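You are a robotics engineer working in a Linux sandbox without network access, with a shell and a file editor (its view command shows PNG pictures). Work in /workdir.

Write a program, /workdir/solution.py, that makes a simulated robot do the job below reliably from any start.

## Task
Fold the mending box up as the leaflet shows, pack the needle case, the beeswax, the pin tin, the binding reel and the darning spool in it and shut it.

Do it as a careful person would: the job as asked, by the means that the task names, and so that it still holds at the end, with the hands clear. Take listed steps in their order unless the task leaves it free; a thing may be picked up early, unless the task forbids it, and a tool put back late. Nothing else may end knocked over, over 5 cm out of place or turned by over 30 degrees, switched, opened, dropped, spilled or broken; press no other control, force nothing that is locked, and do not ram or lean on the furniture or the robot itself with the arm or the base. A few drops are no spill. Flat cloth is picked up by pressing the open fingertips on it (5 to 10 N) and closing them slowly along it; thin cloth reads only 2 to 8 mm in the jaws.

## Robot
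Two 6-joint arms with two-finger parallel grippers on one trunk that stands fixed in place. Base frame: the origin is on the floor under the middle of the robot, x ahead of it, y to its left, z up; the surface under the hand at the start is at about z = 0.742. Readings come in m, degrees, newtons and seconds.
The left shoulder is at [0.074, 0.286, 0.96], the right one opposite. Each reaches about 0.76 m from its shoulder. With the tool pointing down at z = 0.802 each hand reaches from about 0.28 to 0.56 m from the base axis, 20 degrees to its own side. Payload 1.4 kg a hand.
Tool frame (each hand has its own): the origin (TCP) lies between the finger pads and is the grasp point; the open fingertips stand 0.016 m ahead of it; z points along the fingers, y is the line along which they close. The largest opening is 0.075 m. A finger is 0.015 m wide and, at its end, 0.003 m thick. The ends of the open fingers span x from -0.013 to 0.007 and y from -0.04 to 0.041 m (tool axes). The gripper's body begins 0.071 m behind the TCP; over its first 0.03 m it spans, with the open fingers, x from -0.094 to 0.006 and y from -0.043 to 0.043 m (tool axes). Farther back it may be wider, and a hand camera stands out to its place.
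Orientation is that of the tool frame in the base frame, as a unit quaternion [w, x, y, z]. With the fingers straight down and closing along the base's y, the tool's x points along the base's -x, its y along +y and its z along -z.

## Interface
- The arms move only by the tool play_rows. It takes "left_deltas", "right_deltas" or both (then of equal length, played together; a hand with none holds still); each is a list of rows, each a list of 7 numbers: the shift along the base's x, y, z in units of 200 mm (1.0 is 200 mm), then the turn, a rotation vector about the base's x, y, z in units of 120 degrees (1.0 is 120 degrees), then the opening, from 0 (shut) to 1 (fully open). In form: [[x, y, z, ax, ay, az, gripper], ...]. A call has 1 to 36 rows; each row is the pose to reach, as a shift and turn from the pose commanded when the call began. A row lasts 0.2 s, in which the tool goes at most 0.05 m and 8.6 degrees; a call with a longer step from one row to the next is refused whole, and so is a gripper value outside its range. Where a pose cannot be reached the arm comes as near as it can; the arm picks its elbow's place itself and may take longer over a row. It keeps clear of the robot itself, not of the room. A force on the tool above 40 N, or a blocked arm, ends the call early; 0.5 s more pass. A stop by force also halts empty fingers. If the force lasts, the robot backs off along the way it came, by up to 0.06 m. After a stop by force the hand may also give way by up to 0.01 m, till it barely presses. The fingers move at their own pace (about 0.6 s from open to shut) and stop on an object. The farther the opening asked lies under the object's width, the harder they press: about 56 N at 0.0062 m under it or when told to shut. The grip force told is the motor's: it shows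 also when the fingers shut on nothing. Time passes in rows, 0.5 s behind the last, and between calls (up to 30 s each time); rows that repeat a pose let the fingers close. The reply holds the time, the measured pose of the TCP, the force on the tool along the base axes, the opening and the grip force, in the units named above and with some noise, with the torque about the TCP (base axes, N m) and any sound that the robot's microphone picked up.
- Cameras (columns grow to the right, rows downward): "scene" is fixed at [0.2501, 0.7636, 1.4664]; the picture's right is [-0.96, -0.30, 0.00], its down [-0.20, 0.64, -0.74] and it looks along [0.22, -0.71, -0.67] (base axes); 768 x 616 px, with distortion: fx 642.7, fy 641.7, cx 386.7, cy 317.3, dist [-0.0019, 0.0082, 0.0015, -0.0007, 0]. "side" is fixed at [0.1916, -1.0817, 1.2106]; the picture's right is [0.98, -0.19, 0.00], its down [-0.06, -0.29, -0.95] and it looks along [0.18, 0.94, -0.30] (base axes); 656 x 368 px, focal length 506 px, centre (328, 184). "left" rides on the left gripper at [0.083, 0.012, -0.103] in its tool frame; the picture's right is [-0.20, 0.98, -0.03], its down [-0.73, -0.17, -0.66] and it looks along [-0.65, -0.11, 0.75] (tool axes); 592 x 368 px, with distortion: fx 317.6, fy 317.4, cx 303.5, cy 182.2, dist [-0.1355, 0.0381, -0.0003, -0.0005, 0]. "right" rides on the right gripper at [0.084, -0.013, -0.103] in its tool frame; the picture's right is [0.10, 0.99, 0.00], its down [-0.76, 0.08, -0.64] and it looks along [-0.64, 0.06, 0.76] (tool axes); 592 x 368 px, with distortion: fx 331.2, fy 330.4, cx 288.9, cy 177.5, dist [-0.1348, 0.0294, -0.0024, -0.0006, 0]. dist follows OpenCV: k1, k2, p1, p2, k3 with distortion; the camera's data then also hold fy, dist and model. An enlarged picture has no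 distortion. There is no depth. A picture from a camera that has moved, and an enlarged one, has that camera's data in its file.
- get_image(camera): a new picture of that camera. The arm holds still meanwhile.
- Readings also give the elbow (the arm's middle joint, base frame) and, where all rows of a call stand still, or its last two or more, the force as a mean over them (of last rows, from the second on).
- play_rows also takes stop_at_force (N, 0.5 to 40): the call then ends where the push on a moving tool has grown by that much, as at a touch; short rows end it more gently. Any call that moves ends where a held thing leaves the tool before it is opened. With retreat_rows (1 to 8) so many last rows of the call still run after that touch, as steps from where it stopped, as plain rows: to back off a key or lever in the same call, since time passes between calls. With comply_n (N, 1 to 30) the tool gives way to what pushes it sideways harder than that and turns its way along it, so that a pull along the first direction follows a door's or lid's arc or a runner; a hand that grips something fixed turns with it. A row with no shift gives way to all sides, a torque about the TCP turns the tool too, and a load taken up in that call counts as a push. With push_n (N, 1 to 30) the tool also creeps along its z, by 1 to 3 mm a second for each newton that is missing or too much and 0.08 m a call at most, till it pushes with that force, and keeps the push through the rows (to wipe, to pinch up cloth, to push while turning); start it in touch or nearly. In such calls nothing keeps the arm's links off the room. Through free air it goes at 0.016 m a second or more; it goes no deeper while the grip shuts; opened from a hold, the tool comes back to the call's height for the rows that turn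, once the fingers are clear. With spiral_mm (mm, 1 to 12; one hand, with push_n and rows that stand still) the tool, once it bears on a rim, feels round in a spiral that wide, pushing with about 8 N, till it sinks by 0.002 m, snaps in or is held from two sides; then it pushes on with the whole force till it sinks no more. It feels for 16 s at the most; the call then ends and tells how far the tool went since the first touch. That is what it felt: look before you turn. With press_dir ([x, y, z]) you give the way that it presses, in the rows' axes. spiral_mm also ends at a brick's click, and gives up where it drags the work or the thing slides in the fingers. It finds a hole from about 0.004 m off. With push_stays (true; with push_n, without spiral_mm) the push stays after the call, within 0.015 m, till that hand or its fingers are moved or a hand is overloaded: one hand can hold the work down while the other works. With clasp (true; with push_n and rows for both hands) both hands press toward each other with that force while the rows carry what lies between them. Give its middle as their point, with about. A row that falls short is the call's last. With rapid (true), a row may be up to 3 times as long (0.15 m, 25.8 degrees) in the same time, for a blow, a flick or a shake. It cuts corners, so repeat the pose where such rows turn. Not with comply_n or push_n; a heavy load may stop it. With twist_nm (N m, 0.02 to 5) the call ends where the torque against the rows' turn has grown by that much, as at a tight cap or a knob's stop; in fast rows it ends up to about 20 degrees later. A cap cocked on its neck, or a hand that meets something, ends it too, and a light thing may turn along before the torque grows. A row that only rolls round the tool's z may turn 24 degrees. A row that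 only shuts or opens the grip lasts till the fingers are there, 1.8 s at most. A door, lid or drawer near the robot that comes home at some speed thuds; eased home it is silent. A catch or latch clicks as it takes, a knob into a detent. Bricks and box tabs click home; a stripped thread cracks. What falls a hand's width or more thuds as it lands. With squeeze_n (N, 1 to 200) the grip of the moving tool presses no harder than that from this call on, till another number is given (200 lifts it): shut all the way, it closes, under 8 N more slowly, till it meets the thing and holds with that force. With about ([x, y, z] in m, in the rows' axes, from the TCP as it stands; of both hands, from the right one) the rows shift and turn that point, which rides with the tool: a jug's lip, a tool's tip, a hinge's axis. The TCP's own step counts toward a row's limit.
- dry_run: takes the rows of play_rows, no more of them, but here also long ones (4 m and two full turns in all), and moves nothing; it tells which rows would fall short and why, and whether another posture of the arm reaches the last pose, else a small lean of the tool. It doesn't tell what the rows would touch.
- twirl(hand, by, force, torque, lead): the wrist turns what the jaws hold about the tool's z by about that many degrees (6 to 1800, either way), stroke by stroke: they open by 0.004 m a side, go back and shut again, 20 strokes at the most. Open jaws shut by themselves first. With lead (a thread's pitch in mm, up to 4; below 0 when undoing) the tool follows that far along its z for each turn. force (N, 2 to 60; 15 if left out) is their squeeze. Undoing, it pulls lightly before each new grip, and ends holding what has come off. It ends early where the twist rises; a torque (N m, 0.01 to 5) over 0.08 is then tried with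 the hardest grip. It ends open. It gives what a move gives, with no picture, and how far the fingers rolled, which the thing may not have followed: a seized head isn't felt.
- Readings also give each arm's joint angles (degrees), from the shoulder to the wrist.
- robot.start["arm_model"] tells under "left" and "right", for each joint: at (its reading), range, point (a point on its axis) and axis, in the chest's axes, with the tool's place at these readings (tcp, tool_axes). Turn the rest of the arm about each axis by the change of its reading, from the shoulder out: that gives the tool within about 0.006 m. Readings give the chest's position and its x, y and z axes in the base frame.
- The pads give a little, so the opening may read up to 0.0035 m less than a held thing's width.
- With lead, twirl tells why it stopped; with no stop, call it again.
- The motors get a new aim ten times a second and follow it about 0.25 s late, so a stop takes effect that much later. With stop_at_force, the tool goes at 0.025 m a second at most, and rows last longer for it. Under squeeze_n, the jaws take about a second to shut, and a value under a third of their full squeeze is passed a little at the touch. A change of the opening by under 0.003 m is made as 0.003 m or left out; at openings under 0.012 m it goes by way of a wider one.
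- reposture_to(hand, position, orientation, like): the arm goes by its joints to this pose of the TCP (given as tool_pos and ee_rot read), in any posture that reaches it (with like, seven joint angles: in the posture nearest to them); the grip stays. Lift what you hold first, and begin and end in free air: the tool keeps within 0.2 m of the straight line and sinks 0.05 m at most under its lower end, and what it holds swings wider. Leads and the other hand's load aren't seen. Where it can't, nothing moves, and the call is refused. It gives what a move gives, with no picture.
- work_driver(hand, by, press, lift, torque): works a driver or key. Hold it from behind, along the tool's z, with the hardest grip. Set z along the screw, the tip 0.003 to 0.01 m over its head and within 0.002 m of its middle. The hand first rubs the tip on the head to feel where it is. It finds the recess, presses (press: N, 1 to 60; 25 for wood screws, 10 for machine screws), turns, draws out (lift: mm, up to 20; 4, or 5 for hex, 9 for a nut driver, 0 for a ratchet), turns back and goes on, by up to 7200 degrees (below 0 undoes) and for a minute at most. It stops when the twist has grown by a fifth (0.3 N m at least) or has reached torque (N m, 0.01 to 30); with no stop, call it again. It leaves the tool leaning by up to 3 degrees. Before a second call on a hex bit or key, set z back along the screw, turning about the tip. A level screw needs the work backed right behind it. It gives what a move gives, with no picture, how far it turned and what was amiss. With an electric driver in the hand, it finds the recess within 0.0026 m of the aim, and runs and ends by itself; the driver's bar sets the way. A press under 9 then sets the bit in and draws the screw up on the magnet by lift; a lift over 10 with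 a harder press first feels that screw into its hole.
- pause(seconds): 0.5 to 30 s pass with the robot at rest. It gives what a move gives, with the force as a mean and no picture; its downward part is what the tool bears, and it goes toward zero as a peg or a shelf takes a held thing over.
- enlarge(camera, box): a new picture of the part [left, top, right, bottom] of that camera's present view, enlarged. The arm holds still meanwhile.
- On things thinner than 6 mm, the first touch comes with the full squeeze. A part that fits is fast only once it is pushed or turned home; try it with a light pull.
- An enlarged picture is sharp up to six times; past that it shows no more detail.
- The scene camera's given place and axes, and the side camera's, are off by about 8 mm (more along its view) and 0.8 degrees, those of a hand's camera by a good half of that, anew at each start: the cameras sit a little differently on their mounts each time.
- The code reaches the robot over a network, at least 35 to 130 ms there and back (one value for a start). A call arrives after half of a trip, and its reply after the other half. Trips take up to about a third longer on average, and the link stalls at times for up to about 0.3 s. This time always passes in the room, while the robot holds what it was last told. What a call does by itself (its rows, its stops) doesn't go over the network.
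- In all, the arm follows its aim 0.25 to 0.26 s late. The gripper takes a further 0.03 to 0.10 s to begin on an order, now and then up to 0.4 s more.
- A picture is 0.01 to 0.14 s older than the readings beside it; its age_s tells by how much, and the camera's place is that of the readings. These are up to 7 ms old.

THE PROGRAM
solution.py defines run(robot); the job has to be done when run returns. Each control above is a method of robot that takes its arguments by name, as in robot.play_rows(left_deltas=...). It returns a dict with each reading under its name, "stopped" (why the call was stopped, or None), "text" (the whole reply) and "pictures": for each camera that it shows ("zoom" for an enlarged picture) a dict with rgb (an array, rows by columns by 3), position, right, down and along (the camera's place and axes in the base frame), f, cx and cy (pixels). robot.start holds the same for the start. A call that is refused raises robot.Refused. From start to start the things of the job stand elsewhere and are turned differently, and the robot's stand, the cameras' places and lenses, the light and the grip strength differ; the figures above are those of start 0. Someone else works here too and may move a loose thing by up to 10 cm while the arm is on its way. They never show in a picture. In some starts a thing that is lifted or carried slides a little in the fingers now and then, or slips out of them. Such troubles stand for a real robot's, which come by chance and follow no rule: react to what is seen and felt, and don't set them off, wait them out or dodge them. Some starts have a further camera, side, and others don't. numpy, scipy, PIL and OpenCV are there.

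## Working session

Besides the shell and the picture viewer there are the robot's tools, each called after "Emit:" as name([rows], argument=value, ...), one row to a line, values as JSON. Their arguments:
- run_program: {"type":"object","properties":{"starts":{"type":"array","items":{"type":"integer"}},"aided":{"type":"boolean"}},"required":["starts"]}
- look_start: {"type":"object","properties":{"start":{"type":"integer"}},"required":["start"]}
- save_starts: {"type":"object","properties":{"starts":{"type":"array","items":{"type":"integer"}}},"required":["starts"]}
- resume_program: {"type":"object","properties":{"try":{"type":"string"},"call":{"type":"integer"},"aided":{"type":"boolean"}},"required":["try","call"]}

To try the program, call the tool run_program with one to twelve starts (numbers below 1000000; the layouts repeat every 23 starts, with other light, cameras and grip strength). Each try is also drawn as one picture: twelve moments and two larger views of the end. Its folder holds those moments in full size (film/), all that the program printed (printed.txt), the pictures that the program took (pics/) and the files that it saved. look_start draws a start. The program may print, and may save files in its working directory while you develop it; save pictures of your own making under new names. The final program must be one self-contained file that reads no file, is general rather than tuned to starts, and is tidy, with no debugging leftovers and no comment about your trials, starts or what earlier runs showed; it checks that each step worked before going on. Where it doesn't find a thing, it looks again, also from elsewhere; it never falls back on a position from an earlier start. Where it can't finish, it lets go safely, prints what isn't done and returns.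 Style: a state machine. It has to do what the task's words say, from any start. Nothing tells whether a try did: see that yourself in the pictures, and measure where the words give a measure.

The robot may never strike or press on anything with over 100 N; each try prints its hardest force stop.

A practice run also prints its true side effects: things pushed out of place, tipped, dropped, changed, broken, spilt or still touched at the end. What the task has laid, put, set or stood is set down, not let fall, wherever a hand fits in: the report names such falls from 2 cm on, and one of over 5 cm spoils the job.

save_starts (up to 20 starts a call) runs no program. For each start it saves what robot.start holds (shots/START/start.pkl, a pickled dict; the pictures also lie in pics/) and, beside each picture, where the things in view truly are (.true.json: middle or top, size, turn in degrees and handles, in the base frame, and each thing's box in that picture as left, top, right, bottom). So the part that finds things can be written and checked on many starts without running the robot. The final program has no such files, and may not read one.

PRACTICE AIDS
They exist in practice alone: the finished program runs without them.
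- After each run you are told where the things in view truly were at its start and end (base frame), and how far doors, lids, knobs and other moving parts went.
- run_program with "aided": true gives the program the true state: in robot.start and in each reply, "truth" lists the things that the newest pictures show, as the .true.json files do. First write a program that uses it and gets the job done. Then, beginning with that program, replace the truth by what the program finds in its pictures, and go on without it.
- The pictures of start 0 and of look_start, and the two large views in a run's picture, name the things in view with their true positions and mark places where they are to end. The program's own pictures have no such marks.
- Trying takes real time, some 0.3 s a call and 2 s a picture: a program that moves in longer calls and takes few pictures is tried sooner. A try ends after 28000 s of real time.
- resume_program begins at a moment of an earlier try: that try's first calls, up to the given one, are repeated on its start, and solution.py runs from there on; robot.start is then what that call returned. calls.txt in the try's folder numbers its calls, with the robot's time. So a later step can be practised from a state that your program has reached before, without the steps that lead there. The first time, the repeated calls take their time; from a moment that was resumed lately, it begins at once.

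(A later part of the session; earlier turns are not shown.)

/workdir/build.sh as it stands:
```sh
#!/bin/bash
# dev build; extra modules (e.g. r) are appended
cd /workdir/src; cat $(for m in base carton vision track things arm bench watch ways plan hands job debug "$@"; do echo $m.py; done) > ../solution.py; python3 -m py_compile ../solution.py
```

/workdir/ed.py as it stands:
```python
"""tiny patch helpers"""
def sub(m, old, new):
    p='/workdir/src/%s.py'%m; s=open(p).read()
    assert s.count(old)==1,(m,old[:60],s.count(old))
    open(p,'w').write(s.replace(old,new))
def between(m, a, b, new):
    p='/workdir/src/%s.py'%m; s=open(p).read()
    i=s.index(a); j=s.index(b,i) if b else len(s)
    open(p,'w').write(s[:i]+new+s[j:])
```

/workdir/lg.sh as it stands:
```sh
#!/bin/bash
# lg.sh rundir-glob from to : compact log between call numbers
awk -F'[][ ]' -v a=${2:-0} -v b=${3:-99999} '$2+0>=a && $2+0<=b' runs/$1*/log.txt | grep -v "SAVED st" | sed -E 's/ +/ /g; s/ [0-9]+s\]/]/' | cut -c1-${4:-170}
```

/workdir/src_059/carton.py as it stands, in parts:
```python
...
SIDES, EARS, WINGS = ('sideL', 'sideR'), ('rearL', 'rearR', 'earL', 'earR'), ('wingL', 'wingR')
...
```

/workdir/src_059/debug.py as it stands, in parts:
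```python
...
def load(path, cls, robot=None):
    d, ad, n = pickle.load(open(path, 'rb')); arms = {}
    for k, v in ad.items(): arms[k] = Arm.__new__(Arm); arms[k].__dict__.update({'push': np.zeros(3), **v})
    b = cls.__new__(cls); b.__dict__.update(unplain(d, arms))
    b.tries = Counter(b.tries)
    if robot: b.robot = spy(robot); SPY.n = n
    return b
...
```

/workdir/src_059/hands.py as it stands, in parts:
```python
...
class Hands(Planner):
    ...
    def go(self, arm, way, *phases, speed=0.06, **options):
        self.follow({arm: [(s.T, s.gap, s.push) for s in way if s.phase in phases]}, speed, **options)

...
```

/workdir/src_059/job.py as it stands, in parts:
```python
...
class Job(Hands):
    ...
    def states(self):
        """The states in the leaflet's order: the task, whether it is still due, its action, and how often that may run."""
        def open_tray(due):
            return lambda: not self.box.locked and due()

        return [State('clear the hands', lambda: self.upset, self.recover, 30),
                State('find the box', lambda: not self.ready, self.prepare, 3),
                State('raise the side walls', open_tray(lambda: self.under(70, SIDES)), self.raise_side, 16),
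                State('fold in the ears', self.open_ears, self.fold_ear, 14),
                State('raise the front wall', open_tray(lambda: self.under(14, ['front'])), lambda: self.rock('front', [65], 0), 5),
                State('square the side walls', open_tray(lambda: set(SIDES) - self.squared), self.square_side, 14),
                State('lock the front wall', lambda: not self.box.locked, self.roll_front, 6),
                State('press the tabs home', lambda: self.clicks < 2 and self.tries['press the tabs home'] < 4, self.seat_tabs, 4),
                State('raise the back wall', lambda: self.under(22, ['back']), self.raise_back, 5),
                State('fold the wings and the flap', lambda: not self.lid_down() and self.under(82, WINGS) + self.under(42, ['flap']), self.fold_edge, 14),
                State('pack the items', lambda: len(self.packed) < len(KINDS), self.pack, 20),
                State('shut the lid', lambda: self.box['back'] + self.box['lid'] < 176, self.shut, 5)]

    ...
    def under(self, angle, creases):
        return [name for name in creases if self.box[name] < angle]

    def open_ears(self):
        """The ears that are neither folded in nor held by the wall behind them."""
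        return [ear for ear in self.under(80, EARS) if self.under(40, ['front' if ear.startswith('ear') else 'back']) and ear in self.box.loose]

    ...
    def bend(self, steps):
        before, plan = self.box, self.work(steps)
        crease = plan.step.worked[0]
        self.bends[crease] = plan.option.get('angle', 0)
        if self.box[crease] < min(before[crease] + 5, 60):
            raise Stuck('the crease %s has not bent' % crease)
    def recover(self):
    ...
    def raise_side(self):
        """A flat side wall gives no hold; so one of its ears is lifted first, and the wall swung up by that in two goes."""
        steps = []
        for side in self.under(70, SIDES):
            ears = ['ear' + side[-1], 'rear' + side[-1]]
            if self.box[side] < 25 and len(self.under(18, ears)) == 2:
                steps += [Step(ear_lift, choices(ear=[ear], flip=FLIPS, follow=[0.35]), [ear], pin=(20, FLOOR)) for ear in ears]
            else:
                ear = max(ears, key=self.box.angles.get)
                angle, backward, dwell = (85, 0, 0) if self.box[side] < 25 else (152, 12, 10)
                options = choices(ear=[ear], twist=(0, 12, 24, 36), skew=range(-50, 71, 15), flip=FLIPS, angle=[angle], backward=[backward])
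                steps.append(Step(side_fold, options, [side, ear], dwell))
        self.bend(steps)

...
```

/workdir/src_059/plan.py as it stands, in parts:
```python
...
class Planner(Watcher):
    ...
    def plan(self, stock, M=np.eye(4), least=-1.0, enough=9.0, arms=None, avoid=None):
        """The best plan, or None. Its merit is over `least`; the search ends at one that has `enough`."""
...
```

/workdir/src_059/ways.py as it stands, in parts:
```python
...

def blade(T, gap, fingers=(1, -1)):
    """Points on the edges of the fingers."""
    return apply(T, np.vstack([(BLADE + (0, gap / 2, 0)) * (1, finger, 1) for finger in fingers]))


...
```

```bash
cd /workdir; for d in runs/05[679]_*; do echo -n "${d:14}: "; grep -A8 "side_fold.*angle=152" $d/log.txt | grep -o "survey.*side[LR]=[0-9]*" | grep -o "side[LR]=[0-9]*" | cut -d= -f2 | tr '\n' ' '; echo -n " sq: "; grep -A6 "carrying.*twist=[1-9]" $d/log.txt | grep -o "twist=[0-9]*\|survey.*side[LR]=[0-9]*$\|survey.*side[LR]=[0-9]* " | sed 's/.*side.=/>/; s/twist=//' | tr -d '\n'; echo; done; grep -n "def carrying" -A22 src/ways.py; grep -n "loose\|locked\|held" src/carton.py
```

```text
216: 83 86 86  sq: 10>88 16>86 
217: 86 87  sq: 14>88 17>86 0
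218: 86 87  sq: 15>87 17>87 
219: 86 85  sq: 14>86 015>87 
220: 86 87  sq: 13>86 15>87 0
221: 85 85  sq: 17>86 17>85 
222: 85 85  sq: 16>86 17>86 
223:  sq: 
224: 85 87  sq: 14>87 16>85 
225: 86 86  sq: 13>86 17>87 
226: 86 85  sq: 19>86 019>86 0
227: 86 86 86 86 86 90  sq: 12>87 16>86 09>86 8>87 8>86 8>87 8>86 8>87 8>86 8>87 8>86 8>87 8>86 8>88 
228: 86 87  sq: 15>87 15>86 8>87 8>87 0
229: 87 87  sq: 16>87 17>87 >87 
232: 85 84  sq: 15>85 16>85 0
233: 85 85  sq: 15>86 15>86 
234: 86 86 87  sq: 16>86 >86 12>88 >88 
235: 86 85  sq: 15>86 >86 17>86 >86 
236: 86  sq: 
237: 87 88  sq: 13>87 15>88 0
239: 85 85  sq: 16>85 18>85 0
246: 86 86  sq: 16>86 17>86 0
247: 85 87  sq: 15>87 15>87 0
250: 85 87  sq: 13>88 15>85 
231: 86 86  sq: 14>87 16>86 
232: 85 84 84 84 83 86  sq: 16>86 18>86 0
236: 86 86  sq: 12>87 17>86 0
238: 87 85  sq: 13>87 17>86 
240: 86 86  sq: 14>86 16>86 0
241: 86 87  sq: 12>88 16>87 
242: 86 81 85 69 69 69 69 86  sq: 
243: 86 86  sq: 14>86 15>86 
244: 86 86  sq: 15>86 16>87 
246: 86 86 86 87  sq: 14>87 17>87 0
251: 87 86  sq: 14>87 17>86 0
252: 86 86  sq: 14>87 014>87 0
151:def carrying(box, panel, along, twist, skew, flip, route):
152-    """Take the carton by a wall that stands up, and slide it through the poses of the route."""
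153-    m = hand_of(panel)
154-    spot, inward = ((along, -97), (0, 1)) if panel == 'front' else ((m * 111, along), (-m, 0))
155-    held = box.bent(**{panel: box[panel] + twist})
156-    T = gripping(held, panel, spot, inward, skew, flip)
157-    way, touch = straddling(box, panel, T, spot, 0.032, 0.042)[0], [panel]
158-    if panel == 'front':
159-        middle, touch = box.along(0, 0.0033), ['front', 'top', 'inner', 'earL', 'earR']
160-        way, T = [s._replace(T=shifted(s.T, middle), touch=touch) for s in way], shifted(T, middle)
161-    way += [Station('carry', place @ inv(box.T) @ T, 0.0, held.placed(place), touch) for place in [box.T] + route]
162-    return way + releasing(way[-1], 0.05), abs(skew) / 150 + twist / 150
163-
164-
165-def towing(box, ear, tilt, flip, route):
166-    """Take the flat blank lightly by the edges of a raised ear, and slide it through the poses of the route."""
167-    def at(phase, place, height, gap):
168-        state = box.placed(place)
169-        R = aimed(-UP, flip * state.along(0, 1)) @ rot(vec(0, tilt * DEG, 0))
170-        spot = state.at(hand_of(ear) * 114, -95 if ear.startswith('ear') else 93, height + 7 * abs(R[2, 0]))
171-        return Station(phase, tip_at(R, spot), gap, state, [ear, PANELS[ear]['parent'], 'front', 'back'])
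172-
173-    way = [at('over', box.T, 55, 0.052), at('near', box.T, 28, 0.052), at('meet', box.T, 4, 0.052), at('nip', box.T, 4, 0.038)]
87:        self.locked = bool(self['front'] > 70)  # without its tabs in the floor, the front wall springs open
88:        self.held = {name: angle for name, angle in LOCKED.items() if self.locked and (self['back'] > 20 or not name.startswith('rear'))}
89:        self.loose = [name for name in NAMES[1:] if name not in self.held]
```

```bash
cd /workdir; python3 - <<'EOF'
from ed import *
sub('job',"open_tray(lambda: self.under(70, SIDES))","open_tray(self.low_sides)")
sub('job','''    def open_ears(self):''','''    def low_sides(self):
        """The side walls that are yet to be raised; one that has just sprung back a little too far gets one more go."""
        return [side for side in SIDES if len(self.under(50, ears_of(side))) == 2
                and self.box[side] < (83 if side in self.worked and self.tries[side] < 3 else 70)]

    def open_ears(self):''')
sub('job','''        for side in self.under(70, SIDES):
            ears = ['ear' + side[-1], 'rear' + side[-1]]
''','''        for side in self.low_sides():
            ears = ears_of(side)
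''')
sub('job','''        self.bends[crease] = plan.option.get('angle', 0)
''','''        self.bends[crease] = plan.option.get('angle', 0)
        self.tries[crease] += 1
''')
sub('ways','''def blade(T''','''def ears_of(side):
    return ['ear' + side[-1], 'rear' + side[-1]]


def blade(T''')
EOF
./build.sh; ./lg.sh 059_start238 120 180 150 | grep -v glance; for d in runs/059_*; do echo -n "${d:14}: "; grep -A4 "== ear_lift" $d/log.txt | grep -o "survey.*ear[LR]=[-0-9]* " | grep -o "r\?ear[LR]=[-0-9]*" | tr '\n' ' '; echo; done; grep -h "item\|astray\|REPLY" runs/059_*/log.txt | grep -v "heard\|SAVED" | cut -c1-150 | head -40
```

```text
[126] . grip err [ 0.63 2.98 -0.13] F 0.0 w 2.2 
[132] survey (0.381 0.120 -85) 810 0.97 ERR 0.9mm 0.2 
[135] == ear_lift right ear=earR flip=1 follow=0.35 0.79
[147] . lift err [-3.53 12.68 -7.6 ] F 3.5 w 29.7 earR=1/68
[154] survey (0.381 0.120 -85) earR=1 811 0.97 ERR 0.4mm 0.3 
[154] STUCK raise the side walls the crease earR has not bent
[154] SAVED clear_hands
[156] survey (0.381 0.120 -85) earR=1 810 0.97 ERR 0.5mm 0.3 
[159] == ear_lift right ear=earR flip=1 follow=0.35 0.77
[169] . lift err [ 0.79 0.12 -2.24] F 3.5 w 29.9 earR=65/68
[176] survey (0.382 0.120 -84) earR=30 769 0.96 ERR 0.6mm 0.3 
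[176] place [ 0.38 0.16 -91.9 ] 0.66 2.41 0.05
[176] == carrying left panel=sideL along=-40 twist=0 skew=0 flip=-1 1.0
231: rearL=25 rearR=27 
232: earL=30 earR=32 
236: rearL=30 rearR=31 
238: rearL=27 earR=1 earR=30 
240: rearL=30 rearR=27 
241: rearL=19 rearR=24 
242: rearL=15 rearL=33 rearR=25 
243: rearL=29 rearR=25 
244: rearL=28 rearR=25 
246: rearL=28 rearL=29 rearR=27 
251: rearL=31 rearR=30 
252: rearL=11 rearL=31 rearR=27 
[69 110s] items 5
[126 235s]    astray left [15.69  0.11] [15.   -0.86  0.94]
[146 261s]    astray left [17.17  0.49] [15.   -9.37  1.72]
[536 889s]   REPLY ['stopped in row 1 (left hand): the held thing left the tool; the commanded pose is now the measured one']
[537 891s]   REPLY ['stopped in row 2 (left hand): the held thing left the tool; the commanded pose is now the measured one']
[557 921s]    astray right [8.58 2.37] [2.08 0.09 4.33]
[69 106s] items 5
[114 194s]   REPLY ['stopped in row 2 (left hand): the held thing left the tool; the commanded pose is now the measured one']
[756 1284s]   item binding reel None [0. 0. 0.]
[760 1287s]   item binding reel 1/0.7 t0 [-25.61  32.14  -1.68]
[762 1289s] STUCK pack the items the binding reel has been moved
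[69 110s] items 5
[468 804s]    astray left [8.   0.62] [ 2.28 -0.49  2.01]
[566 926s]   REPLY ['stopped in row 1 (left hand): the held thing left the tool; the commanded pose is now the measured one']
[590 961s]    astray right [20.1   4.39] [ 2.72 -0.77  0.75]
[864 1444s]    astray left [8.34 1.28] [-0.93 -2.23  0.93]
[867 1446s]   item beeswax 1/0.3 t0 [ 5.93 -2.06  0.86]
[892 1482s]   item needle case 1/0.4 t0 [ 7.62 -3.11 -1.25]
[917 1516s]   item beeswax None [0. 0. 0.]
[75 122s] items 5
[235 417s]   REPLY ['stopped in row 2 (right hand): the held thing left the tool; the commanded pose is now the measured one']
[732 1270s]   REPLY ['stopped in row 2 (right hand): the held thing left the tool; the commanded pose is now the measured one']
[767 1342s]   item darning spool 1/0.4 t0 [ 5.27 -1.75  0.75]
[829 1451s]   item pin tin 1/0.2 t0 [ 5.23 -1.69 -0.82]
[878 1528s]   item needle case None [0. 0. 0.]
[72 118s] items 5
[856 1406s]   item pin tin 1/0.3 t0 [ 5.46 -0.58  0.05]
[72 114s] items 5
[561 916s]   REPLY ['stopped in row 1 (right hand): the held thing left the tool; the commanded pose is now the measured one']
[562 917s]   REPLY ['stopped in row 2 (right hand): the held thing left the tool; the commanded pose is now the measured one']
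[584 948s]    astray left [8.46 1.8 ] [-0.47 -0.13 -0.33]
[819 1346s]   item beeswax 1/0.6 t0 [ 0.58 -5.68 -2.65]
[69 111s] items 5
[78 122s] items 5
[93 179s]    astray left [13.52  0.53] [12.55 -1.9   1.16]
[826 1398s]   item pin tin None [0. 0. 0.]
[69 111s] items 5
[143 239s]    astray left [18.27  0.45] [15.   -8.4   0.93]
[219 367s]    astray left [20.94  0.31] [-15.    10.81  -0.8 ]
[240 394s]    astray left [18.38  0.55] [-15.    11.28   2.49]
```

```bash
cd /workdir; ./lg.sh 059_start231 70 160 150 | grep -v glance; grep -l "astray left \[18.27" runs/059*/log.txt; sed -n 108,127p runs/059_start231/calls.txt | cut -c1-160; grep -n "def dragging" -A16 src/ways.py
```

```text
[72] == ear_lift left ear=rearL flip=-1 follow=0.35 1.0
[83] . lift err [-4.12 -0.98 -3.1 ] F 3.5 w 30.1 rearL=57/68
[90] survey (0.428 0.218 -44) rearL=25 896 0.97 ERR 0.4mm 0.2 
[90] == side_fold left ear=rearL twist=24 skew=10 flip=-1 angle=85 backward=0 0.92
[101] . grip err [ 2.44 -1.26 8.45] F 0.0 w 2.4 sideL=18/0
[103] . bend err [ 2.92 -7.57 8.52] F 0.0 w 2.1 rearL=34/25 sideL=79/85
[109] survey (0.444 0.214 -37) sideL=38 rearL=26 865 0.95 ERR 0.5mm 0.3 
[109] place [ 0.38 0.2 -22.01] 0.64 4.15 0.1
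[109] place [ 0.36 0.22 -37.01] 0.64 4.0 0.07
[109] == dragging left spot=(-60, -45) tilt=10 bearing=90 roll=180 0.95
[126] astray left [15.69 0.11] [15. -0.86 0.94]
[130] survey (0.380 0.216 -42) 865 0.95 ERR 0.5mm 0.0 
[130] place [ 0.38 0.24 -27.31] 0.66 2.41 0.09
[130] place [ 0.36 0.22 -42.31] 0.68 1.0 0.06
[130] == dragging left spot=(-60, -45) tilt=10 bearing=90 roll=180 0.95
[146] astray left [17.17 0.49] [15. -9.37 1.72]
[150] survey (0.363 0.219 -44) 861 0.95 ERR 0.6mm 0.3 
[153] == ear_lift left ear=rearR flip=-1 follow=0.35 1.0
runs/059_start244/log.txt
108 203.2 s enlarge
109 203.4 s enlarge
110 217.3 s play_rows
111 217.5 s enlarge
112 217.6 s enlarge
113 217.7 s get_image
114 219.6 s play_rows
115 220.3 s play_rows
116 221.1 s play_rows
117 221.9 s play_rows
118 222.7 s play_rows
119 224.3 s play_rows
120 226.5 s play_rows
121 227.3 s play_rows
122 228.1 s play_rows
123 228.9 s play_rows
124 229.7 s play_rows
125 231.7 s play_rows
126 235.3 s play_rows
127 236.4 s pause
182:def dragging(box, spot, tilt, bearing, roll, route):
183-    """Press the shut fingertips on the floor and slide the carton through the poses of a route that does not turn it."""
184-    def at(phase, place, height, push=np.zeros(3)):
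185-        state = box.placed(place)
186-        return Station(phase, tip_at(R, state.at(*spot, height + 6 * abs(R[2, 0]))), 0.0, state, ['floor'], push)
187-
188-    R = leaning(box, tilt, bearing, roll)
189-    way = [at('over', box.T, 50), at('near', box.T, 10), at('meet', box.T, 0), at('meet', box.T, 0, -6 * UP)]
190-    way += [at('drag', place, 0, 4 * unit((place - before)[:3, 3]) - 6 * UP) for before, place in zip([box.T] + route, route)]
191-    return way + [at('leave', route[-1], height) for height in (2, 50)], tilt / 200
192-
193-
194-def seating(box, x, force, skew, roll):
195-    """Press on top of the double wall, over a tab."""
196-    def at(phase, height, push=0):
197-        return Station(phase, tip_at(R, box.at(x, -71, 45 + height - push * GIVE / MM)), 0.0, box, NAMES, -push * UP)
198-
```

```bash
cd /workdir; ./py.sh <<'EOF'
import pickle,glob,collections
print(collections.Counter(tuple(pickle.load(open(p,'rb'))['truth'].get('mending box',{}).get('size',())) for p in glob.glob('runs/*/ground.pkl')))
EOF
cat src/carton.py src/vision.py; sed -n 1,222p src/track.py
```

```text
Counter({(0.183, 0.153, 0.003): 48})


# ---------------------------------------------------------------------------------------------
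# The carton: rigid panels on creases. Flat coordinates in mm: x to the right, y toward the lid.
# ---------------------------------------------------------------------------------------------

THICK = 3 * MM
HALF_W, HALF_D, WALL = 91.5, 76.55, 43.3
PANELS = {}


def add_panel(name, parent, hinge, away, outline, creases):
    """`creases` numbers the sides of the outline that are folds rather than cuts."""
    PANELS[name] = dict(parent=parent, hinge=vec(*hinge, 0) * MM, axis=np.cross(vec(*away, 0), UP),
                        outline=np.array(outline, float) * MM, creases=creases)


def add_pair(name, parent, hinge, away, outline, creases):
    for side, m in (('L', vec(-1, 1)), ('R', vec(1, 1))):
        add_panel(name + side, parent if parent in PANELS else parent + side, hinge * m, away * m, outline * m, creases)


def mirrored(*half):
    return list(half) + [(-x, y) for x, y in reversed(half)]


add_panel('floor', None, (0, 0), (0, 1), mirrored((91.5, -76.55), (91.5, 76.55)), (0, 1, 2, 3))
add_pair('side', 'floor', (91.5, 0), (1, 0), [(91.5, -73.2), (134.9, -73.2), (134.9, 73.2), (91.5, 73.2)], (0, 2, 3))
add_pair('ear', 'side', (114, -73.2), (0, -1), [(94.8, -73.2), (94.8, -130), (123, -130), (133, -109.8), (133, -73.2)], (4,))
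add_pair('rear', 'side', (114, 73.2), (0, 1), [(133, 73.2), (133, 103.5), (123, 124), (95, 124), (95, 73.2)], (4,))
add_panel('front', 'floor', (0, -76.55), (0, -1), mirrored((93.1, -119.8), (93.1, -76.55)), (1, 3))
add_panel('top', 'front', (0, -119.8), (0, -1), mirrored((89.3, -126.5), (89.3, -119.8)), (1, 3))
add_panel('inner', 'top', (0, -126.5), (0, -1),
          mirrored((32.7, -168.4), (35.2, -171.4), (65.6, -171.4), (68.1, -168.4), (85.8, -168.4), (89.3, -126.5)), (5,))
add_panel('back', 'floor', (0, 76.55), (0, 1), mirrored((91.9, 76.55), (91.9, 119.7)), (1, 3))
add_panel('lid', 'back', (0, 119.7), (0, 1), mirrored((88.4, 119.7), (88.4, 263.2)), (0, 1, 2, 3))
add_pair('wing', 'lid', (87, 191), (1, 0), [(88.4, 126.3), (95.3, 128.3), (101.1, 132.3), (108.2, 140), (115.4, 150.9),
                                            (122.3, 164.9), (122.3, 243), (88.4, 256.2)], (7,))
add_panel('flap', 'lid', (0, 263.2), (0, 1), mirrored((82.8, 263.2), (70.6, 298.4)), (3,))
SLOT = np.array([(32.2, -72.9), (32.2, -68.4), (68.6, -68.4), (68.6, -72.9)]) * MM
NAMES = list(PANELS)
SIDES, EARS, WINGS = ('sideL', 'sideR'), ('rearL', 'rearR', 'earL', 'earR'), ('wingL', 'wingR')
LOCKED = dict(top=81.5, inner=97.5, sideL=88.6, sideR=88.6, earL=89.5, earR=89.5, rearL=88.5, rearR=88.5)
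PARENT = np.array([NAMES.index(panel['parent'] or 'floor') for panel in PANELS.values()])


def edge_points(spacing=4 * MM):
    """Points along the cut edges and the hinges, their outward normals, their panel's number, and which are on a cut."""
    found = []
    loops = [(i, p['outline'], p['creases'], 1) for i, p in enumerate(PANELS.values())]
    for index, outline, creases, outward in loops + [(0, SLOT * (m, 1), (), -1) for m in (1, -1)]:
        sense = outward * np.sign(cv2.contourArea(outline.astype(np.float32), True))
        for k, (a, b) in enumerate(zip(outline, np.roll(outline, -1, 0))):
            length = np.linalg.norm(b - a)
            t = (b - a) / length
            out = sense * vec(t[1], -t[0], 0)
            hinge = index > 0 and out @ np.cross(PANELS[NAMES[index]]['axis'], UP) > 0.99
            if (hinge or k not in creases) and length > 6 * MM:
                found += [[*(a + s * t), 0, *out, index, k not in creases] for s in np.linspace(2.5 * MM, length - 2.5 * MM, int(length / spacing))]
    found = np.array(found)
    return found[:, :3], found[:, 3:6], found[:, 6].astype(int), found[:, 7] > 0


EDGE_AT, EDGE_OUT, EDGE_OF, IS_CUT = edge_points()


def within(polygon, P):
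    a, b = polygon, np.roll(polygon, -1, 0)
    x, y = P[:, :1], P[:, 1:2]
    spans = (a[:, 1] > y) != (b[:, 1] > y)
    return (spans & (x < a[:, 0] + (y - a[:, 1]) * (b[:, 0] - a[:, 0]) / (b[:, 1] - a[:, 1] + 1e-12))).sum(1) % 2 == 1


class Carton:
    """The pose of the floor's middle, and each crease's angle in degrees."""

    def __init__(self, T, angles=None):
        self.T = T
        self.angles = dict.fromkeys(NAMES[1:], 0.0)
        self.angles.update(angles or {})
        frames = {'floor': T}
        for name in NAMES[1:]:
            p = PANELS[name]
            frames[name] = frames[p['parent']] @ turn_about(p['hinge'], p['axis'], self.angles[name] * DEG)
        self.frame = frames
        self.stack = np.array(list(frames.values()))
        self.locked = bool(self['front'] > 70)  # without its tabs in the floor, the front wall springs open
        self.held = {name: angle for name, angle in LOCKED.items() if self.locked and (self['back'] > 20 or not name.startswith('rear'))}
        self.loose = [name for name in NAMES[1:] if name not in self.held]

    def __getitem__(self, name):
        return self.angles[name]

    def bent(self, **angles):
        return Carton(self.T, {**self.angles, **angles})

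    def placed(self, T):
        return Carton(T, self.angles)

    def at(self, x, y, z=0.0, panel='floor'):
        return apply(self.frame[panel], vec(x, y, z) * MM)

    def along(self, x, y, z=0.0, panel='floor'):
        return self.frame[panel][:3, :3] @ vec(x, y, z)

    def carry(self, index, flat):
        """Where flat points on the numbered panels are."""
        F = self.stack[index]
        return np.einsum('nij,nj->ni', F[:, :3, :3], flat) + F[:, :3, 3]

    def outline(self):
        return self.carry(EDGE_OF, EDGE_AT)

    def hides(self, eye, P, own):
        """Which points lie behind another panel than their own."""
        hidden = np.zeros(len(P), bool)
        for i, panel in enumerate(PANELS.values()):
            back = inv(self.stack[i])
            e, Q = apply(back, eye), apply(back, P)
            face = np.sign(e[2]) * THICK / 2
            k = np.where(((Q[:, 2] - face) * np.sign(e[2]) < -0.6 * MM) & (own != i))[0]
            if len(k):
                for level in (face, np.clip(Q[k, 2], -THICK / 2, THICK / 2)):
                    hidden[k] |= within(panel['outline'], Q[k] + (e - Q[k]) * ((level - Q[k, 2]) / (e[2] - Q[k, 2]))[:, None])
        return hidden


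def box_distance(P, low, high):
    return np.linalg.norm(np.maximum(np.maximum(np.subtract(low, P), P - high), 0), axis=-1)


def ball_gap(A, B):
    """The least room between each set of balls in A and the one set B."""
    return ((cdist(A.reshape(-1, 4)[:, :3], B[:, :3]) - B[:, 3]).min(1).reshape(A.shape[:-1]) - A[..., 3]).min(-1)


def panel_gaps(frames, balls):
    """The room between each ball and each panel, as [..., ball, panel]."""
    gaps = []
    for i, panel in enumerate(PANELS.values()):
        F = frames[..., i, :3, :]
        local = (balls[..., :3] - F[..., None, :, 3]) @ F[..., :3]
        gaps.append(box_distance(local, [*panel['outline'].min(0), -THICK / 2], [*panel['outline'].max(0), THICK / 2]) - balls[..., 3])
    return np.stack(gaps, -1)


class View:
    """A picture with its lens and the camera's pose (x right, y down, z along)."""

    def __init__(self, pic):
        self.rgb = np.asarray(pic['rgb'])
        self.h, self.w = self.rgb.shape[:2]
        axes = np.column_stack([pic['right'], pic['down'], pic['along']])
        self.T = pose(Rot.from_matrix(axes).as_matrix(), pic['position'])
        self.f = vec(pic['f'], pic.get('fy', pic['f']))
        self.c = vec(pic['cx'], pic['cy']) - 0.5
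        self.dist = np.array(pic.get('dist', np.zeros(5)), float)

    def project(self, P, T=None):
        """Pixels of points; nan for those outside the lens's field."""
        T = self.T if T is None else T
        Q = (np.asarray(P, float) - T[:3, 3]) @ T[:3, :3]
        z = np.where(Q[..., 2] > 0.01, Q[..., 2], np.nan)
        x, y = Q[..., 0] / z, Q[..., 1] / z
        k1, k2, p1, p2, k3 = self.dist
        r = x * x + y * y
        g = np.where(r < 2.5, 1 + r * (k1 + r * (k2 + r * k3)), np.nan)
        u = x * g + 2 * p1 * x * y + p2 * (r + 2 * x * x)
        v = y * g + p1 * (r + 2 * y * y) + 2 * p2 * x * y
        return np.stack([u, v], -1) * self.f + self.c

    def rays(self, U):
        K = np.array([[self.f[0], 0, self.c[0]], [0, self.f[1], self.c[1]], [0, 0, 1]])
        xy = cv2.undistortPoints(np.asarray(U, float).reshape(-1, 1, 2), K, self.dist).reshape(-1, 2)
        return np.c_[xy, np.ones(len(xy))] @ self.T[:3, :3].T

    def inside(self, U, margin=3):
        return (U[..., 0] > margin) & (U[..., 0] < self.w - 1 - margin) & (U[..., 1] > margin) & (U[..., 1] < self.h - 1 - margin)


def sample(image, U):
    """Bilinear values of an image at pixels of any shape; 0 outside."""
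    flat = np.nan_to_num(U.reshape(-1, 2), nan=-9).astype(np.float32)
    n = len(flat)
    flat = np.vstack([flat, np.zeros((1024 - n % 1024, 2), np.float32)]).reshape(-1, 1024, 2)
    out = cv2.remap(image, flat, None, cv2.INTER_LINEAR)
    return out.reshape((-1,) + image.shape[2:])[:n].reshape(U.shape[:-1] + image.shape[2:])


def behind(balls, P, eye):
    """Which points lie behind one of the balls."""
    centre, radius = balls[:, :3] - eye, balls[:, 3] + 3 * MM
    keep = np.linalg.norm(centre, axis=1) > radius + 0.02
    centre, radius = centre[keep], radius[keep]
    far = np.linalg.norm(P - eye, axis=1, keepdims=True)
    t = (P - eye) / far @ centre.T
    return (((centre ** 2).sum(1) - t ** 2 < radius ** 2) & (t > 0) & (t < far + radius)).any(1)


class Shot(View):
    """A view made ready for finding the carton's edges. `slack` is the doubt in its pose (rad, m), `white` the card's colour."""

    def __init__(self, pic, T=None, balls=np.zeros((0, 4)), slack=(0.1 * DEG, 0.5 * MM), white=None):
        super().__init__(pic)
        self.T = self.T if T is None else T
        self.balls, self.slack, self.white = balls, np.repeat(slack, 3), white
        self.colour = cv2.GaussianBlur(self.rgb.astype(np.float32), (0, 0), 0.8)
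        self.pale = self.colour @ np.float32([0, 0.3, 0.7])
        bright = self.colour.max(2)
        dark = (bright < 0.36 * np.percentile(bright, 90)).astype(np.uint8)
        size = max(9, int(self.f[0] / 160) | 1)
        self.dark = cv2.dilate(cv2.erode(dark, np.ones((size + 6, size + 6))), np.ones((size + 18, size + 18)))

    def covers(self, P, T):
        return self.inside(self.project(P, T), 6) & ~behind(self.balls, P, T[:3, 3])

    def shows(self, P, T):
        return self.covers(P, T) & (sample(self.dark, self.project(P, T)) == 0)

    def card_colour(self, blank):
        P = apply(blank.T, np.vstack([np.mgrid[-80:81:10, -150:281:10, 1:2].reshape(3, -1).T * MM, EDGE_AT - 6 * MM * EDGE_OUT]))
        return np.percentile(sample(self.colour, self.project(P[self.shows(P, self.T)])), 60, axis=0)

    def edges(self, box, T, masked=True):
        """The edges in sight: panel numbers, flat points, pixels, outward normals, and whether it must get darker outward."""
        eye, R = T[:3, 3], box.stack[EDGE_OF, :3, :3]
        toward = np.einsum('nij,ni->nj', R, eye - box.outline())
        toward /= np.linalg.norm(toward, axis=1, keepdims=True)
        facing = np.sign(((eye - box.stack[:, :3, 3]) * box.stack[:, :3, 2]).sum(1))
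        slant = (toward * EDGE_OUT).sum(1, keepdims=True)
        rim = (EDGE_OUT * toward[:, 2:] - UP * slant) / np.hypot(slant, toward[:, 2:])
        flat = EDGE_AT + facing[EDGE_OF, None] * np.where(IS_CUT[:, None], UP, rim) * THICK / 2
        P, out = box.carry(EDGE_OF, flat), np.einsum('nij,nj->ni', R, EDGE_OUT)
        U = self.project(P, T)
        t = self.project(P + np.cross(R[:, :, 2], out) * MM, T) - U
        length = np.linalg.norm(t, axis=1)
        n = t[:, ::-1] * (1, -1) / (length[:, None] + 1e-9)
        n *= np.sign((n * (self.project(P + out * MM, T) - U)).sum(1))[:, None]
        darker = IS_CUT & ((slant[:, 0] > 0.25) | (P[:, 2] < box.T[2, 3] + 5 * MM))
        ok = (IS_CUT | (facing != facing[PARENT])[EDGE_OF]) & (length > 0.25 * MM * self.f[0] / np.linalg.norm(P - eye, axis=1))
        if masked:
            ok &= self.shows(P, T)
        ok[ok] = ~box.hides(eye, P[ok], EDGE_OF[ok])
        return EDGE_OF[ok], flat[ok], U[ok], n[ok], darker[ok]

    def contrast(self, U, n, darker, offsets):
        """The step in colour across an edge, at each offset along its normal, and the brightness there."""
        steps = np.r_[offsets[0] - 0.5, offsets, offsets[-1] + 0.5]
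        C = sample(self.colour, U[:, None] + n[:, None] * steps[None, :, None])
        D = C[:, :-2] - C[:, 2:]
        D = np.where(darker[:, None], D @ vec(0, 0.3, 0.7), np.abs(D).max(2))
        D[(C[:, :-2].min(2) == 0) | (C[:, 2:].min(2) == 0)] = 0
        return D, C[:, 1:-1].mean(2) + 20

    def match(self, box, T, radius):
        """For each edge point in sight the nearest strong edge of the picture."""
        index, flat, U, n, darker = self.edges(box, T)
        s = np.arange(-radius, radius + 0.1, 0.5)
        D, level = self.contrast(U, n, darker, s)
        i, j = np.arange(len(U)), np.clip((np.sqrt(np.maximum(D, 0)) * (1 - 0.5 * (s / radius) ** 2)).argmax(1), 1, len(s) - 2)
        for _ in range(3):
            j = np.clip(j + np.stack([D[i, j - 1], D[i, j] + 1e-6, D[i, j + 1]]).argmax(0) - 1, 1, len(s) - 2)
        a, b, c = D[i, j - 1], D[i, j], D[i, j + 1]
        offset = s[j] + 0.5 * np.clip(0.5 * (a - c) / np.minimum(a - 2 * b + c, -1e-6), -1, 1)
        return dict(index=index, flat=flat, pixel=U + n * offset[:, None], normal=n, strong=b > 0.025 * level[i, j])

    def misses(self, box, T, found):
        return np.nan_to_num(((self.project(box.carry(found['index'], found['flat']), T) - found['pixel']) * found['normal']).sum(1), nan=9)

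    @cached_property
    def grain(self):
        """For each pixel, how plainly an edge runs near it, as a vector at twice the angle of the edge's normal."""
        L = cv2.GaussianBlur(np.log(self.colour + 12), (0, 0), 1.6)
        L = np.dstack([L[..., 2] - L[..., 0], 0.6 * L[..., 1]])
        g = (cv2.Sobel(L, -1, 1, 0) + 1j * cv2.Sobel(L, -1, 0, 1)) / 8
        V = (g ** 2).sum(2) / ((np.abs(g) ** 2).sum(2) + 0.015 ** 2) * (1 - self.dark)
        return cv2.GaussianBlur(np.dstack([V.real, V.imag]).astype(np.float32), (0, 0), 2)

    def backing(self, U, n):
        """From -1 to 1, how well the picture bears out edges with these pixels and normals."""
        return (sample(self.grain, U) * np.stack([n[:, 0] ** 2 - n[:, 1] ** 2, 2 * n[:, 0] * n[:, 1]], 1)).sum(-1)

    def swing_onto(self, box, span):
        """The turn of the camera, within `span` degrees, that best lays the flat blank on the picture."""
        b = cv2.GaussianBlur(np.log(self.pale + 12), (0, 0), 3)
        G = np.dstack([cv2.Sobel(b, -1, 1, 0), cv2.Sobel(b, -1, 0, 1)]) / 8
        G = (G / (np.linalg.norm(G, axis=2, keepdims=True) + 0.02) * (1 - self.dark[..., None])).astype(np.float32)
        index, flat, _, n, _ = self.edges(box, self.T)
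        P, n = box.carry(index, flat)[::2], n[::2]
        steps = np.arange(-span, span + 0.1, 4.5 / self.f[0] / DEG)
        turns = np.array(list(itertools.product(steps, steps, np.linspace(-span, span, 9))))
        R = Rot.from_rotvec(turns * DEG).as_matrix()
        score = -(sample(G, self.project(apply(inv(self.T), P) @ R, np.eye(4))) * n).sum((1, 2))
        return self.T @ pose(R[score.argmax()])


Fit = namedtuple('Fit', 'box poses found doubt')


def fit(box, shots, place=(0, 0, 0, 0, 0, 0), creases=None, radii=(8, 5, 3, 2)):
    """Fit the carton to its edges in the shots.

    `place` is the doubt in its pose (turns, then shifts, in its own axes) and `creases` that in each free angle.
    Gives the carton, the cameras' poses, for each shot the edges that were looked for, marked 'good' where met,
    and the doubt that is left in each crease (degrees) and in the floor's place (mm).
    """
    creases = creases or {}
    spread = np.r_[place, list(creases.values()), np.concatenate([shot.slack for shot in shots])]
    own = 6 + len(creases)

    def carton(x):
        x = x * spread
        return Carton(box.T @ pose(rot(x[:3]), x[3:6]), {**box.angles, **{c: box[c] + d for c, d in zip(creases, x[6:own])}})

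    def cameras(x):
        return [shot.T @ pose(rot(c[:3]), c[3:]) for shot, c in zip(shots, (x * spread)[own:].reshape(-1, 6))]

    def misses(model, poses):
        return np.concatenate([shot.misses(model, T, f) for shot, T, f in zip(shots, poses, found)])

    x, free = np.zeros(len(spread)), np.where(spread > 0)[0]
    for radius in radii:
        model, poses = carton(x), cameras(x)
        found = [shot.match(model, T, radius) for shot, T in zip(shots, poses)]
        strong = np.concatenate([f['strong'] for f in found])
        r = misses(model, poses)
        nudged = [(k, x + 1e-3 * np.eye(len(x))[k]) for k in free]
        J = np.array([(misses(carton(y), poses) if k < own else misses(model, cameras(y))) - r for k, y in nudged]).T / 1e-3
        step = np.zeros(len(free))
        for scale in (radius, radius / 2, radius / 4, radius / 4):
            w = strong / (1 + ((r + J @ step) / scale) ** 2) / max(1.0, radius / 3) ** 2
            known = J.T @ (J * w[:, None]) + np.eye(len(free))
            step = -np.linalg.solve(known, J.T @ (w * r) + x[free])
        x[free] += step
    model, poses = carton(x), cameras(x)
    for shot, T, f in zip(shots, poses, found):
        f['good'] = f['strong'] & (np.abs(shot.misses(model, T, f)) < 1.2)
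    doubt = np.zeros(len(x))
    doubt[free] = np.sqrt(np.diag(np.linalg.inv(known))) * spread[free]
    return Fit(model, poses, found, dict(zip(creases, doubt[6:]), floor=np.linalg.norm(doubt[2:5] * (0.1, 1, 1)) / MM))


def share(found, panels=NAMES):
    """How many of these panels' edge points were met, and what part of all they are."""
    good = np.concatenate([f['good'][np.isin(f['index'], [NAMES.index(name) for name in panels])] for f in found])
    return good.sum(), good.sum() / max(len(good), 1)


def search_blank(shot, height, cell=3 * MM):
    """The flat blank's pose on a level plane, searched for over the whole table."""
    Y, X = np.meshgrid(np.arange(-0.6, 0.9, cell), np.arange(-0.1, 1.1, cell))
    U = shot.project(np.stack([X, Y, np.full_like(X, height)], -1))
    b = cv2.GaussianBlur(np.log(sample(shot.pale, U) + 12), (0, 0), 1.5)
    G = np.dstack([cv2.Sobel(b, -1, 0, 1), cv2.Sobel(b, -1, 1, 0)]) / 8
    G = G / (np.linalg.norm(G, axis=2, keepdims=True) + 0.015) * (shot.inside(U, 8) & (sample(shot.dark, U) == 0))[..., None]
    spectrum, best = np.fft.rfft2(G, axes=(0, 1)), (-np.inf, None)
    for yaw in np.arange(-180, 180, 2) * DEG:
        R, pattern = rot(UP * yaw), np.zeros(G.shape)
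        ij = np.round(EDGE_AT[IS_CUT] @ R.T / cell).astype(int)
        pattern[ij[:, 0], ij[:, 1]] = -(EDGE_OUT[IS_CUT] @ R.T)[:, :2]
        score = np.fft.irfft2((spectrum * np.conj(np.fft.rfft2(pattern, axes=(0, 1)))).sum(2), X.shape)
        k = np.unravel_index(score.argmax(), X.shape)
        if score[k] > best[0]:
            best = score[k], Carton(pose(R, (X[k], Y[k], height)))
    return best[1]


def search_place(box, shots, reach, turn):
    """The carton slid by up to `reach` and turned by up to `turn` degrees, to where the shots bear it out best."""
    steps = np.arange(-reach, reach + MM, 4 * MM)
    shifts = np.array([(x, y, 0) for x in steps for y in steps if math.hypot(x, y) < reach + MM])
    best = (-np.inf, None)
    for yaw in np.arange(-turn, turn + 1, 2) * DEG:
        turned, score = box.placed(box.T @ pose(rot(UP * yaw))), -np.linalg.norm(shifts, axis=1) * 10 - abs(yaw)
        for shot in shots:
            index, flat, _, n, _ = (part[::3] for part in shot.edges(turned, shot.T, masked=False))
            score += shot.backing(shot.project(turned.carry(index, flat) + shifts[:, None]), n).sum(1)
        if score.max() > best[0]:
            best = score.max(), turned.placed(shifted(turned.T, shifts[score.argmax()]))
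    return best[1]


def credit(box, shots):
    """For each panel, by how much the edges that the shots bear out outweigh those that they lack. Edges that coincide count as one."""
    total = np.zeros(len(NAMES))
    for shot in shots:
        index, flat, U, n, _ = shot.edges(box, shot.T)
        span = 6 * MM * shot.f[0] / np.linalg.norm(box.carry(index, flat) - shot.T[:3, 3], axis=1)
        crowd = np.maximum(1 - cdist(U, U) / np.maximum(span, 8), 0).sum(0) / np.maximum(span, 8) * span
        total += np.bincount(index, (shot.backing(U, n) - 0.25) / np.maximum(crowd / 1.6, 1), len(NAMES))
    return total


def search_angles(box, shots, *creases):
    """The carton with one or two creases at the angles that the shots bear out best."""
    def moved(trial):
        return np.abs(trial.stack - box.stack).max((1, 2)) > 0

    def worth(trial):
        if (trial.outline()[moved(trial)[EDGE_OF], 2] < box.T[2, 3] - 5 * MM).any():
            return -np.inf
        return credit(trial, shots).sum() - min(sum(abs(trial[crease] - box[crease]) for crease in creases) / 8, 4)

    low, high = (-25, 135) if len(creases) == 1 else (-5, 100)
    grids = [[angle for angle in box[crease] + np.arange(-144, 145, 4 if crease == creases[-1] else 8) if low < angle < high] for crease in creases]
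    best = max([box] + [box.bent(**dict(zip(creases, angles))) for angles in itertools.product(*grids)], key=worth)
    return best if credit(best, shots)[moved(best)].sum() > 3 else box
```

```bash
cd /workdir; sed -n '137,150p;174,181p;198,330p' src/ways.py
```

```text
        eased[-1]._replace(phase='leave', T=backed(eased[-1].T, 0.055))], cost


def rocking(box, crease, side, along, skew, flip, angle):
    """Hold a side wall and tip the tray onto its front or back wall, which the table folds."""
    m, end = hand_of(side), -1 if crease == 'front' else 1
    spot = (m * 109, end * along)

    def held(phase, tilt, bend):
        state = rocked(box.bent(**{crease: max(tilt, bend)}), crease, tilt)
        return Station(phase, shifted(gripping(state, side, spot, (-m, 0), -m * end * skew, flip), UP * MM * min(tilt, 2)), 0.0, state, [side])

    way = straddling(box, side, held('meet', 0, 0).T, spot, 0.026, 0.048)[0]
    way += [held('bend', tilt, box[crease]) for tilt in np.linspace(0, angle, 6)[1:]]
        spot = state.at(hand_of(ear) * 114, -95 if ear.startswith('ear') else 93, height + 7 * abs(R[2, 0]))
        return Station(phase, tip_at(R, spot), gap, state, [ear, PANELS[ear]['parent'], 'front', 'back'])

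    way = [at('over', box.T, 55, 0.052), at('near', box.T, 28, 0.052), at('meet', box.T, 4, 0.052), at('nip', box.T, 4, 0.038)]
    way += [at('tow', place, 5, 0.038) for place in route]
    return way + [at('open', route[-1], 5, 0.05), at('leave', route[-1], 55, 0.05)], abs(tilt) / 100



    R = leaning(box, skew, 90, roll)
    way = [at('over', 35), at('near', 10), at('meet', 0), at('meet', 0, force), at('meet', -1, force), at('leave', 0), at('leave', 35)]
    return way, abs(skew) / 100 + 0.3 * abs(math.cos(roll * DEG))


def rolling(box, x, skew, flip, tilt):
    """One finger pushes the inner wall up and over, both press the double wall shut, and the first drags its tabs down into the floor."""
    def posture(curl):
        R = box.T[:3, :3] @ rot(vec(np.interp(curl, (90, 155), (tilt, 0)) * DEG, 0, 0)) @ rot(vec(0, skew * DEG, 0)) @ aimed(-UP, (flip, 0, 0))
        return R, np.sign(R[:, 1] @ box.along(0, 1))

    def at(phase, front, top, inner, force):
        state, curl = box.bent(front=front, top=top, inner=inner), top + inner
        (R, finger), gap = posture(curl), np.interp(front, (30, 70), (0.012, 0.046))
        if curl > 90:
            gap = min(gap, apply(inv(box.T), state.at(x, -156.4, -1.5, 'inner'))[1] + 0.0785 + 0.004 * (curl < 170))
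        push = state.along(0, 0, force, 'inner')
        push[:2] *= np.interp(curl, (90, 140), (1, 0))
        return Station(phase, bearing_on(R, gap, [finger], state, 'inner', (x, -168.4), 0.012), gap, state, touch, push)

    def raising(phase, front, force):
        """A wall that has been rolled before stays curled; then the outer finger raises it."""
        if curled < 70:
            return at(phase, front, box['top'] + 3 * force, box['inner'] + 2.5 * force, force)
        (R, finger), state = posture(0), box.bent(front=front)
        return Station(phase, bearing_on(R, 0.06, [-finger], state, 'front', (x, -119.8), 0.009), 0.06, state, touch, state.along(0, 0, 2.5 * force, 'front'))

    touch, curled = ['front', 'top', 'inner'], box['top'] + box['inner']
    first = raising('near', box['front'], 0)
    way = [first._replace(phase='over', T=shifted(first.T, box.along(0, -0.03, 0.03))), first._replace(T=shifted(first.T, box.along(0, -0.012)))]
    way += [raising('raise', front, 2) for front in np.linspace(box['front'], 90, 4)]
    way += [at('roll', 91, top, 13, 5) for top in (15, 30, 45, 60, 75, 90) if top + 13 > curled]
    way += [at('roll', 90, 92, inner, 6) for inner in (25, 38, 50, 62, 74)]
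    last = at('press', 90, 90, 90, 0)._replace(gap=0.0, touch=touch + ['floor'])
    way += [last] + [last._replace(phase='lock', gap=0.015, push=box.along(0, -13, -force)) for force in (4, 10, 15)]
    return way + releasing(last, 0.07), abs(skew) / 120 + abs(x) / 200 + abs(tilt - 30) / 100


def edge_fold(box, panel, along, skew, flip, twist, sink, angle):
    """Take a wing or the flap by its faces and bend it to this angle, while the lid sinks by `sink` degrees."""
    m = hand_of(panel)
    spot, inward = ((along, 279.5), (0, -1)) if panel == 'flap' else ((m * 103, 205 + along / 2), (-m, 0))

    def held(phase, bend, low):
        state = rocked(box.bent(**{panel: bend}), 'back', low)
        return Station(phase, gripping(state, panel, spot, inward, skew, flip), 0.0, state, [panel])

    way = straddling(box, panel, held('bend', box[panel] + twist, 0).T, spot, 0.034, 0.035)[0]
    way += [held('bend', *both) for both in np.linspace((box[panel] + twist, 0), (angle, sink), 6)]
    way += [held('ease', *both) for both in np.linspace((angle, sink), (resting(angle) + 5, 0), 4)[1:]]
    return way + releasing(way[-1], 0.045), abs(skew) / 250 + sink / 250 + twist / 300


def spanning(box, upper, lower, skew, flip):
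    """Tool pose and opening that put one fingertip on each of two points, which lie one behind the other."""
    x, y = -flip * box.along(1, 0), flip * unit(upper - lower)
    R = rot(flip * y * skew * DEG) @ np.column_stack([x, y, np.cross(x, y)])
    return pose(R, (upper + lower) / 2 - R @ (TIP - vec(0.006, 0, 0) * np.sign(skew) * flip)), np.linalg.norm(upper - lower)


def steadying(box, depth, skew, flip):
    """Hold the tray down and back while the lid comes over: one fingertip on top of the front wall, one before it."""
    T, gap = spanning(box, box.at(0, -71.5, 44.5), box.at(0, -78, 44.5 - depth), skew, flip)
    touch, after = ['front', 'top', 'inner', 'earL', 'earR'], box.bent(back=90, lid=58)

    def at(phase, y, z, state=box, push=(0, 0)):
        return Station(phase, shifted(T, box.along(0, y, z) * MM), gap, state, touch, box.along(0, *push))

    return [at('over', -35, 25), at('near', -14, 4), at('meet', 0, 4), at('meet', 0, 0, box, (0, -5)), at('hold', 0, 0, after, (6, -18)),
            at('leave', 0, 0, after), at('leave', -20, 12, after)], abs(skew) / 120 + abs(depth - 10) / 20


def lid_push(box, x, tilt, bearing, roll):
    """Shut fingertips bring the lid up and over, and then stand behind the back wall."""
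    R = leaning(box, tilt, bearing, roll)

    def at(phase, back, lid, depth):
        state = box.bent(back=back, lid=lid)
        T = bearing_on(R, 0, (1, -1), state, 'lid', (x, 263.2), depth * MM)
        return Station(phase, T, 0.0, state, ['lid', 'flap'], state.along(0, 0, 220 / (143 - depth), 'lid'))

    first = at('near', box['back'], box['lid'], 20)._replace(push=np.zeros(3))
    clear = shifted(first.T, box.along(0, 0.018))
    way = [first._replace(phase='over', T=shifted(clear, box.along(0, 0.025, 0.03))), first._replace(T=clear)]
    way += [at('raise', *stage, 20) for stage in ((48, 8), (60, 15), (72, 20), (80, 28)) if sum(stage) > box['back'] + box['lid']]
    way += [at('lower', *stage) for stage in ((85, 32, 55), (90, 34, 85), (90, 42, 88), (90, 50, 90), (90, 58, 90))]
    state = box.bent(back=90, lid=62)
    T = shifted(bearing_on(R, 0, (1, -1), state, 'back', (x, 119.7), 0.01), box.along(0, -0.002))
    behind, touch = shifted(T, box.along(0, 0.015)), ['lid', 'back', 'rearL', 'rearR']
    way += [Station('round', P, 0.0, state, touch) for P in (shifted(way[-1].T, box.along(0, 0.012, 0.012)), shifted(behind, 0.035 * UP), behind)]
    state = state.bent(lid=90, flap=90)
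    return way + [Station('brace', T, 0.0, state, touch, box.along(0, -1)), Station('leave', behind, 0.0, state, touch),
                  Station('leave', backed(behind, 0.05), 0.0, state)], abs(x) / 150 + abs(bearing - 180) / 300


def tucking(box, x, skew, flip):
    """One fingertip holds the lid down, the other bends the flap in and leads it behind the front wall."""
    def at(phase, lid, flap, upper, lower, force):
        state = box.bent(back=90, lid=lid, flap=flap)
        T, gap = spanning(box, state.at(x, 119.7 + upper, -1.5, 'lid'), state.at(x, 119.7 + lower[0], lower[1], 'lid'), skew, flip)
        return Station(phase, T, gap, state, ['lid', 'flap', 'top', 'inner', 'front', 'earL', 'earR'], state.along(0, *force, 'lid'))

    def bending(phase, lid, flap, clear=0):
        lower = 143.5 + (24 * math.cos(flap * DEG) + 1.5) / math.sin(flap * DEG) + clear
        return at(phase, lid, flap, min(lower - 36, 131), (lower, 24), (-max(0, flap - box['flap']) ** 0.5 / 2, 1.3))

    first = bending('hold', 62, box['flap'], 4)
    above = first._replace(box=first.box.bent(lid=58), push=np.zeros(3))
    way = [above._replace(phase='over', T=shifted(first.T, 0.055 * UP)), above._replace(phase='near', T=shifted(first.T, 0.028 * UP)), first]
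    way += [bending('tuck', *stage) for stage in ((63, 70), (65, 90), (68, 103), (72, 111), (78.5, 111)) if stage[1] > box['flap']]
    way += [at('free', 79, 97, 100, lower, (0, 2)) for lower in ((145, 17), (152, 8), (152, -4))]
    way += [at('shut', 90, 90, 100, (151, -4), (0, 4)), at('press', 90, 90, 100, (151, -4), (0, 12))]
    eased = way[-1]._replace(phase='ease', push=np.zeros(3))
    return way + [eased, eased._replace(phase='leave', T=shifted(eased.T, 0.05 * UP))], abs(x) / 150 + abs(skew) / 150


def round_item(box, item, yaw, tilt, gap):
    """Stations that come down to an item from above the walls."""
    R = item.T[:3, :3] @ aimed(-UP, level_axes(yaw * DEG)[0]) @ rot(vec(0, tilt * DEG, 0))
    T = tip_at(R, item.T[:3, 3] + UP * item.size[2] / 2 + 2 * MM * R[:, 0])
    T = backed(T, (blade(T, 0)[:, 2].min() - item.T[2, 3] - 4.5 * MM) / R[2, 2])
    return [Station('over', shifted(T, UP * (box.T[2, 3] + 0.064 - item.T[2, 3])), gap, box),
            Station('near', shifted(T, UP * item.size[2]), gap, box), Station('meet', T, gap, box, ['floor'])]


def crowding(balls, others):
    """A cost that grows from 0 to 1 as the room between the balls and the other items shrinks from 10 mm to 1 mm."""
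    return max([(0.01 - ball_gap(balls, other.balls)) / 0.009 for other in others] + [0])


def finger_balls(station):
    P = blade(station.T, station.gap)[::5]
```

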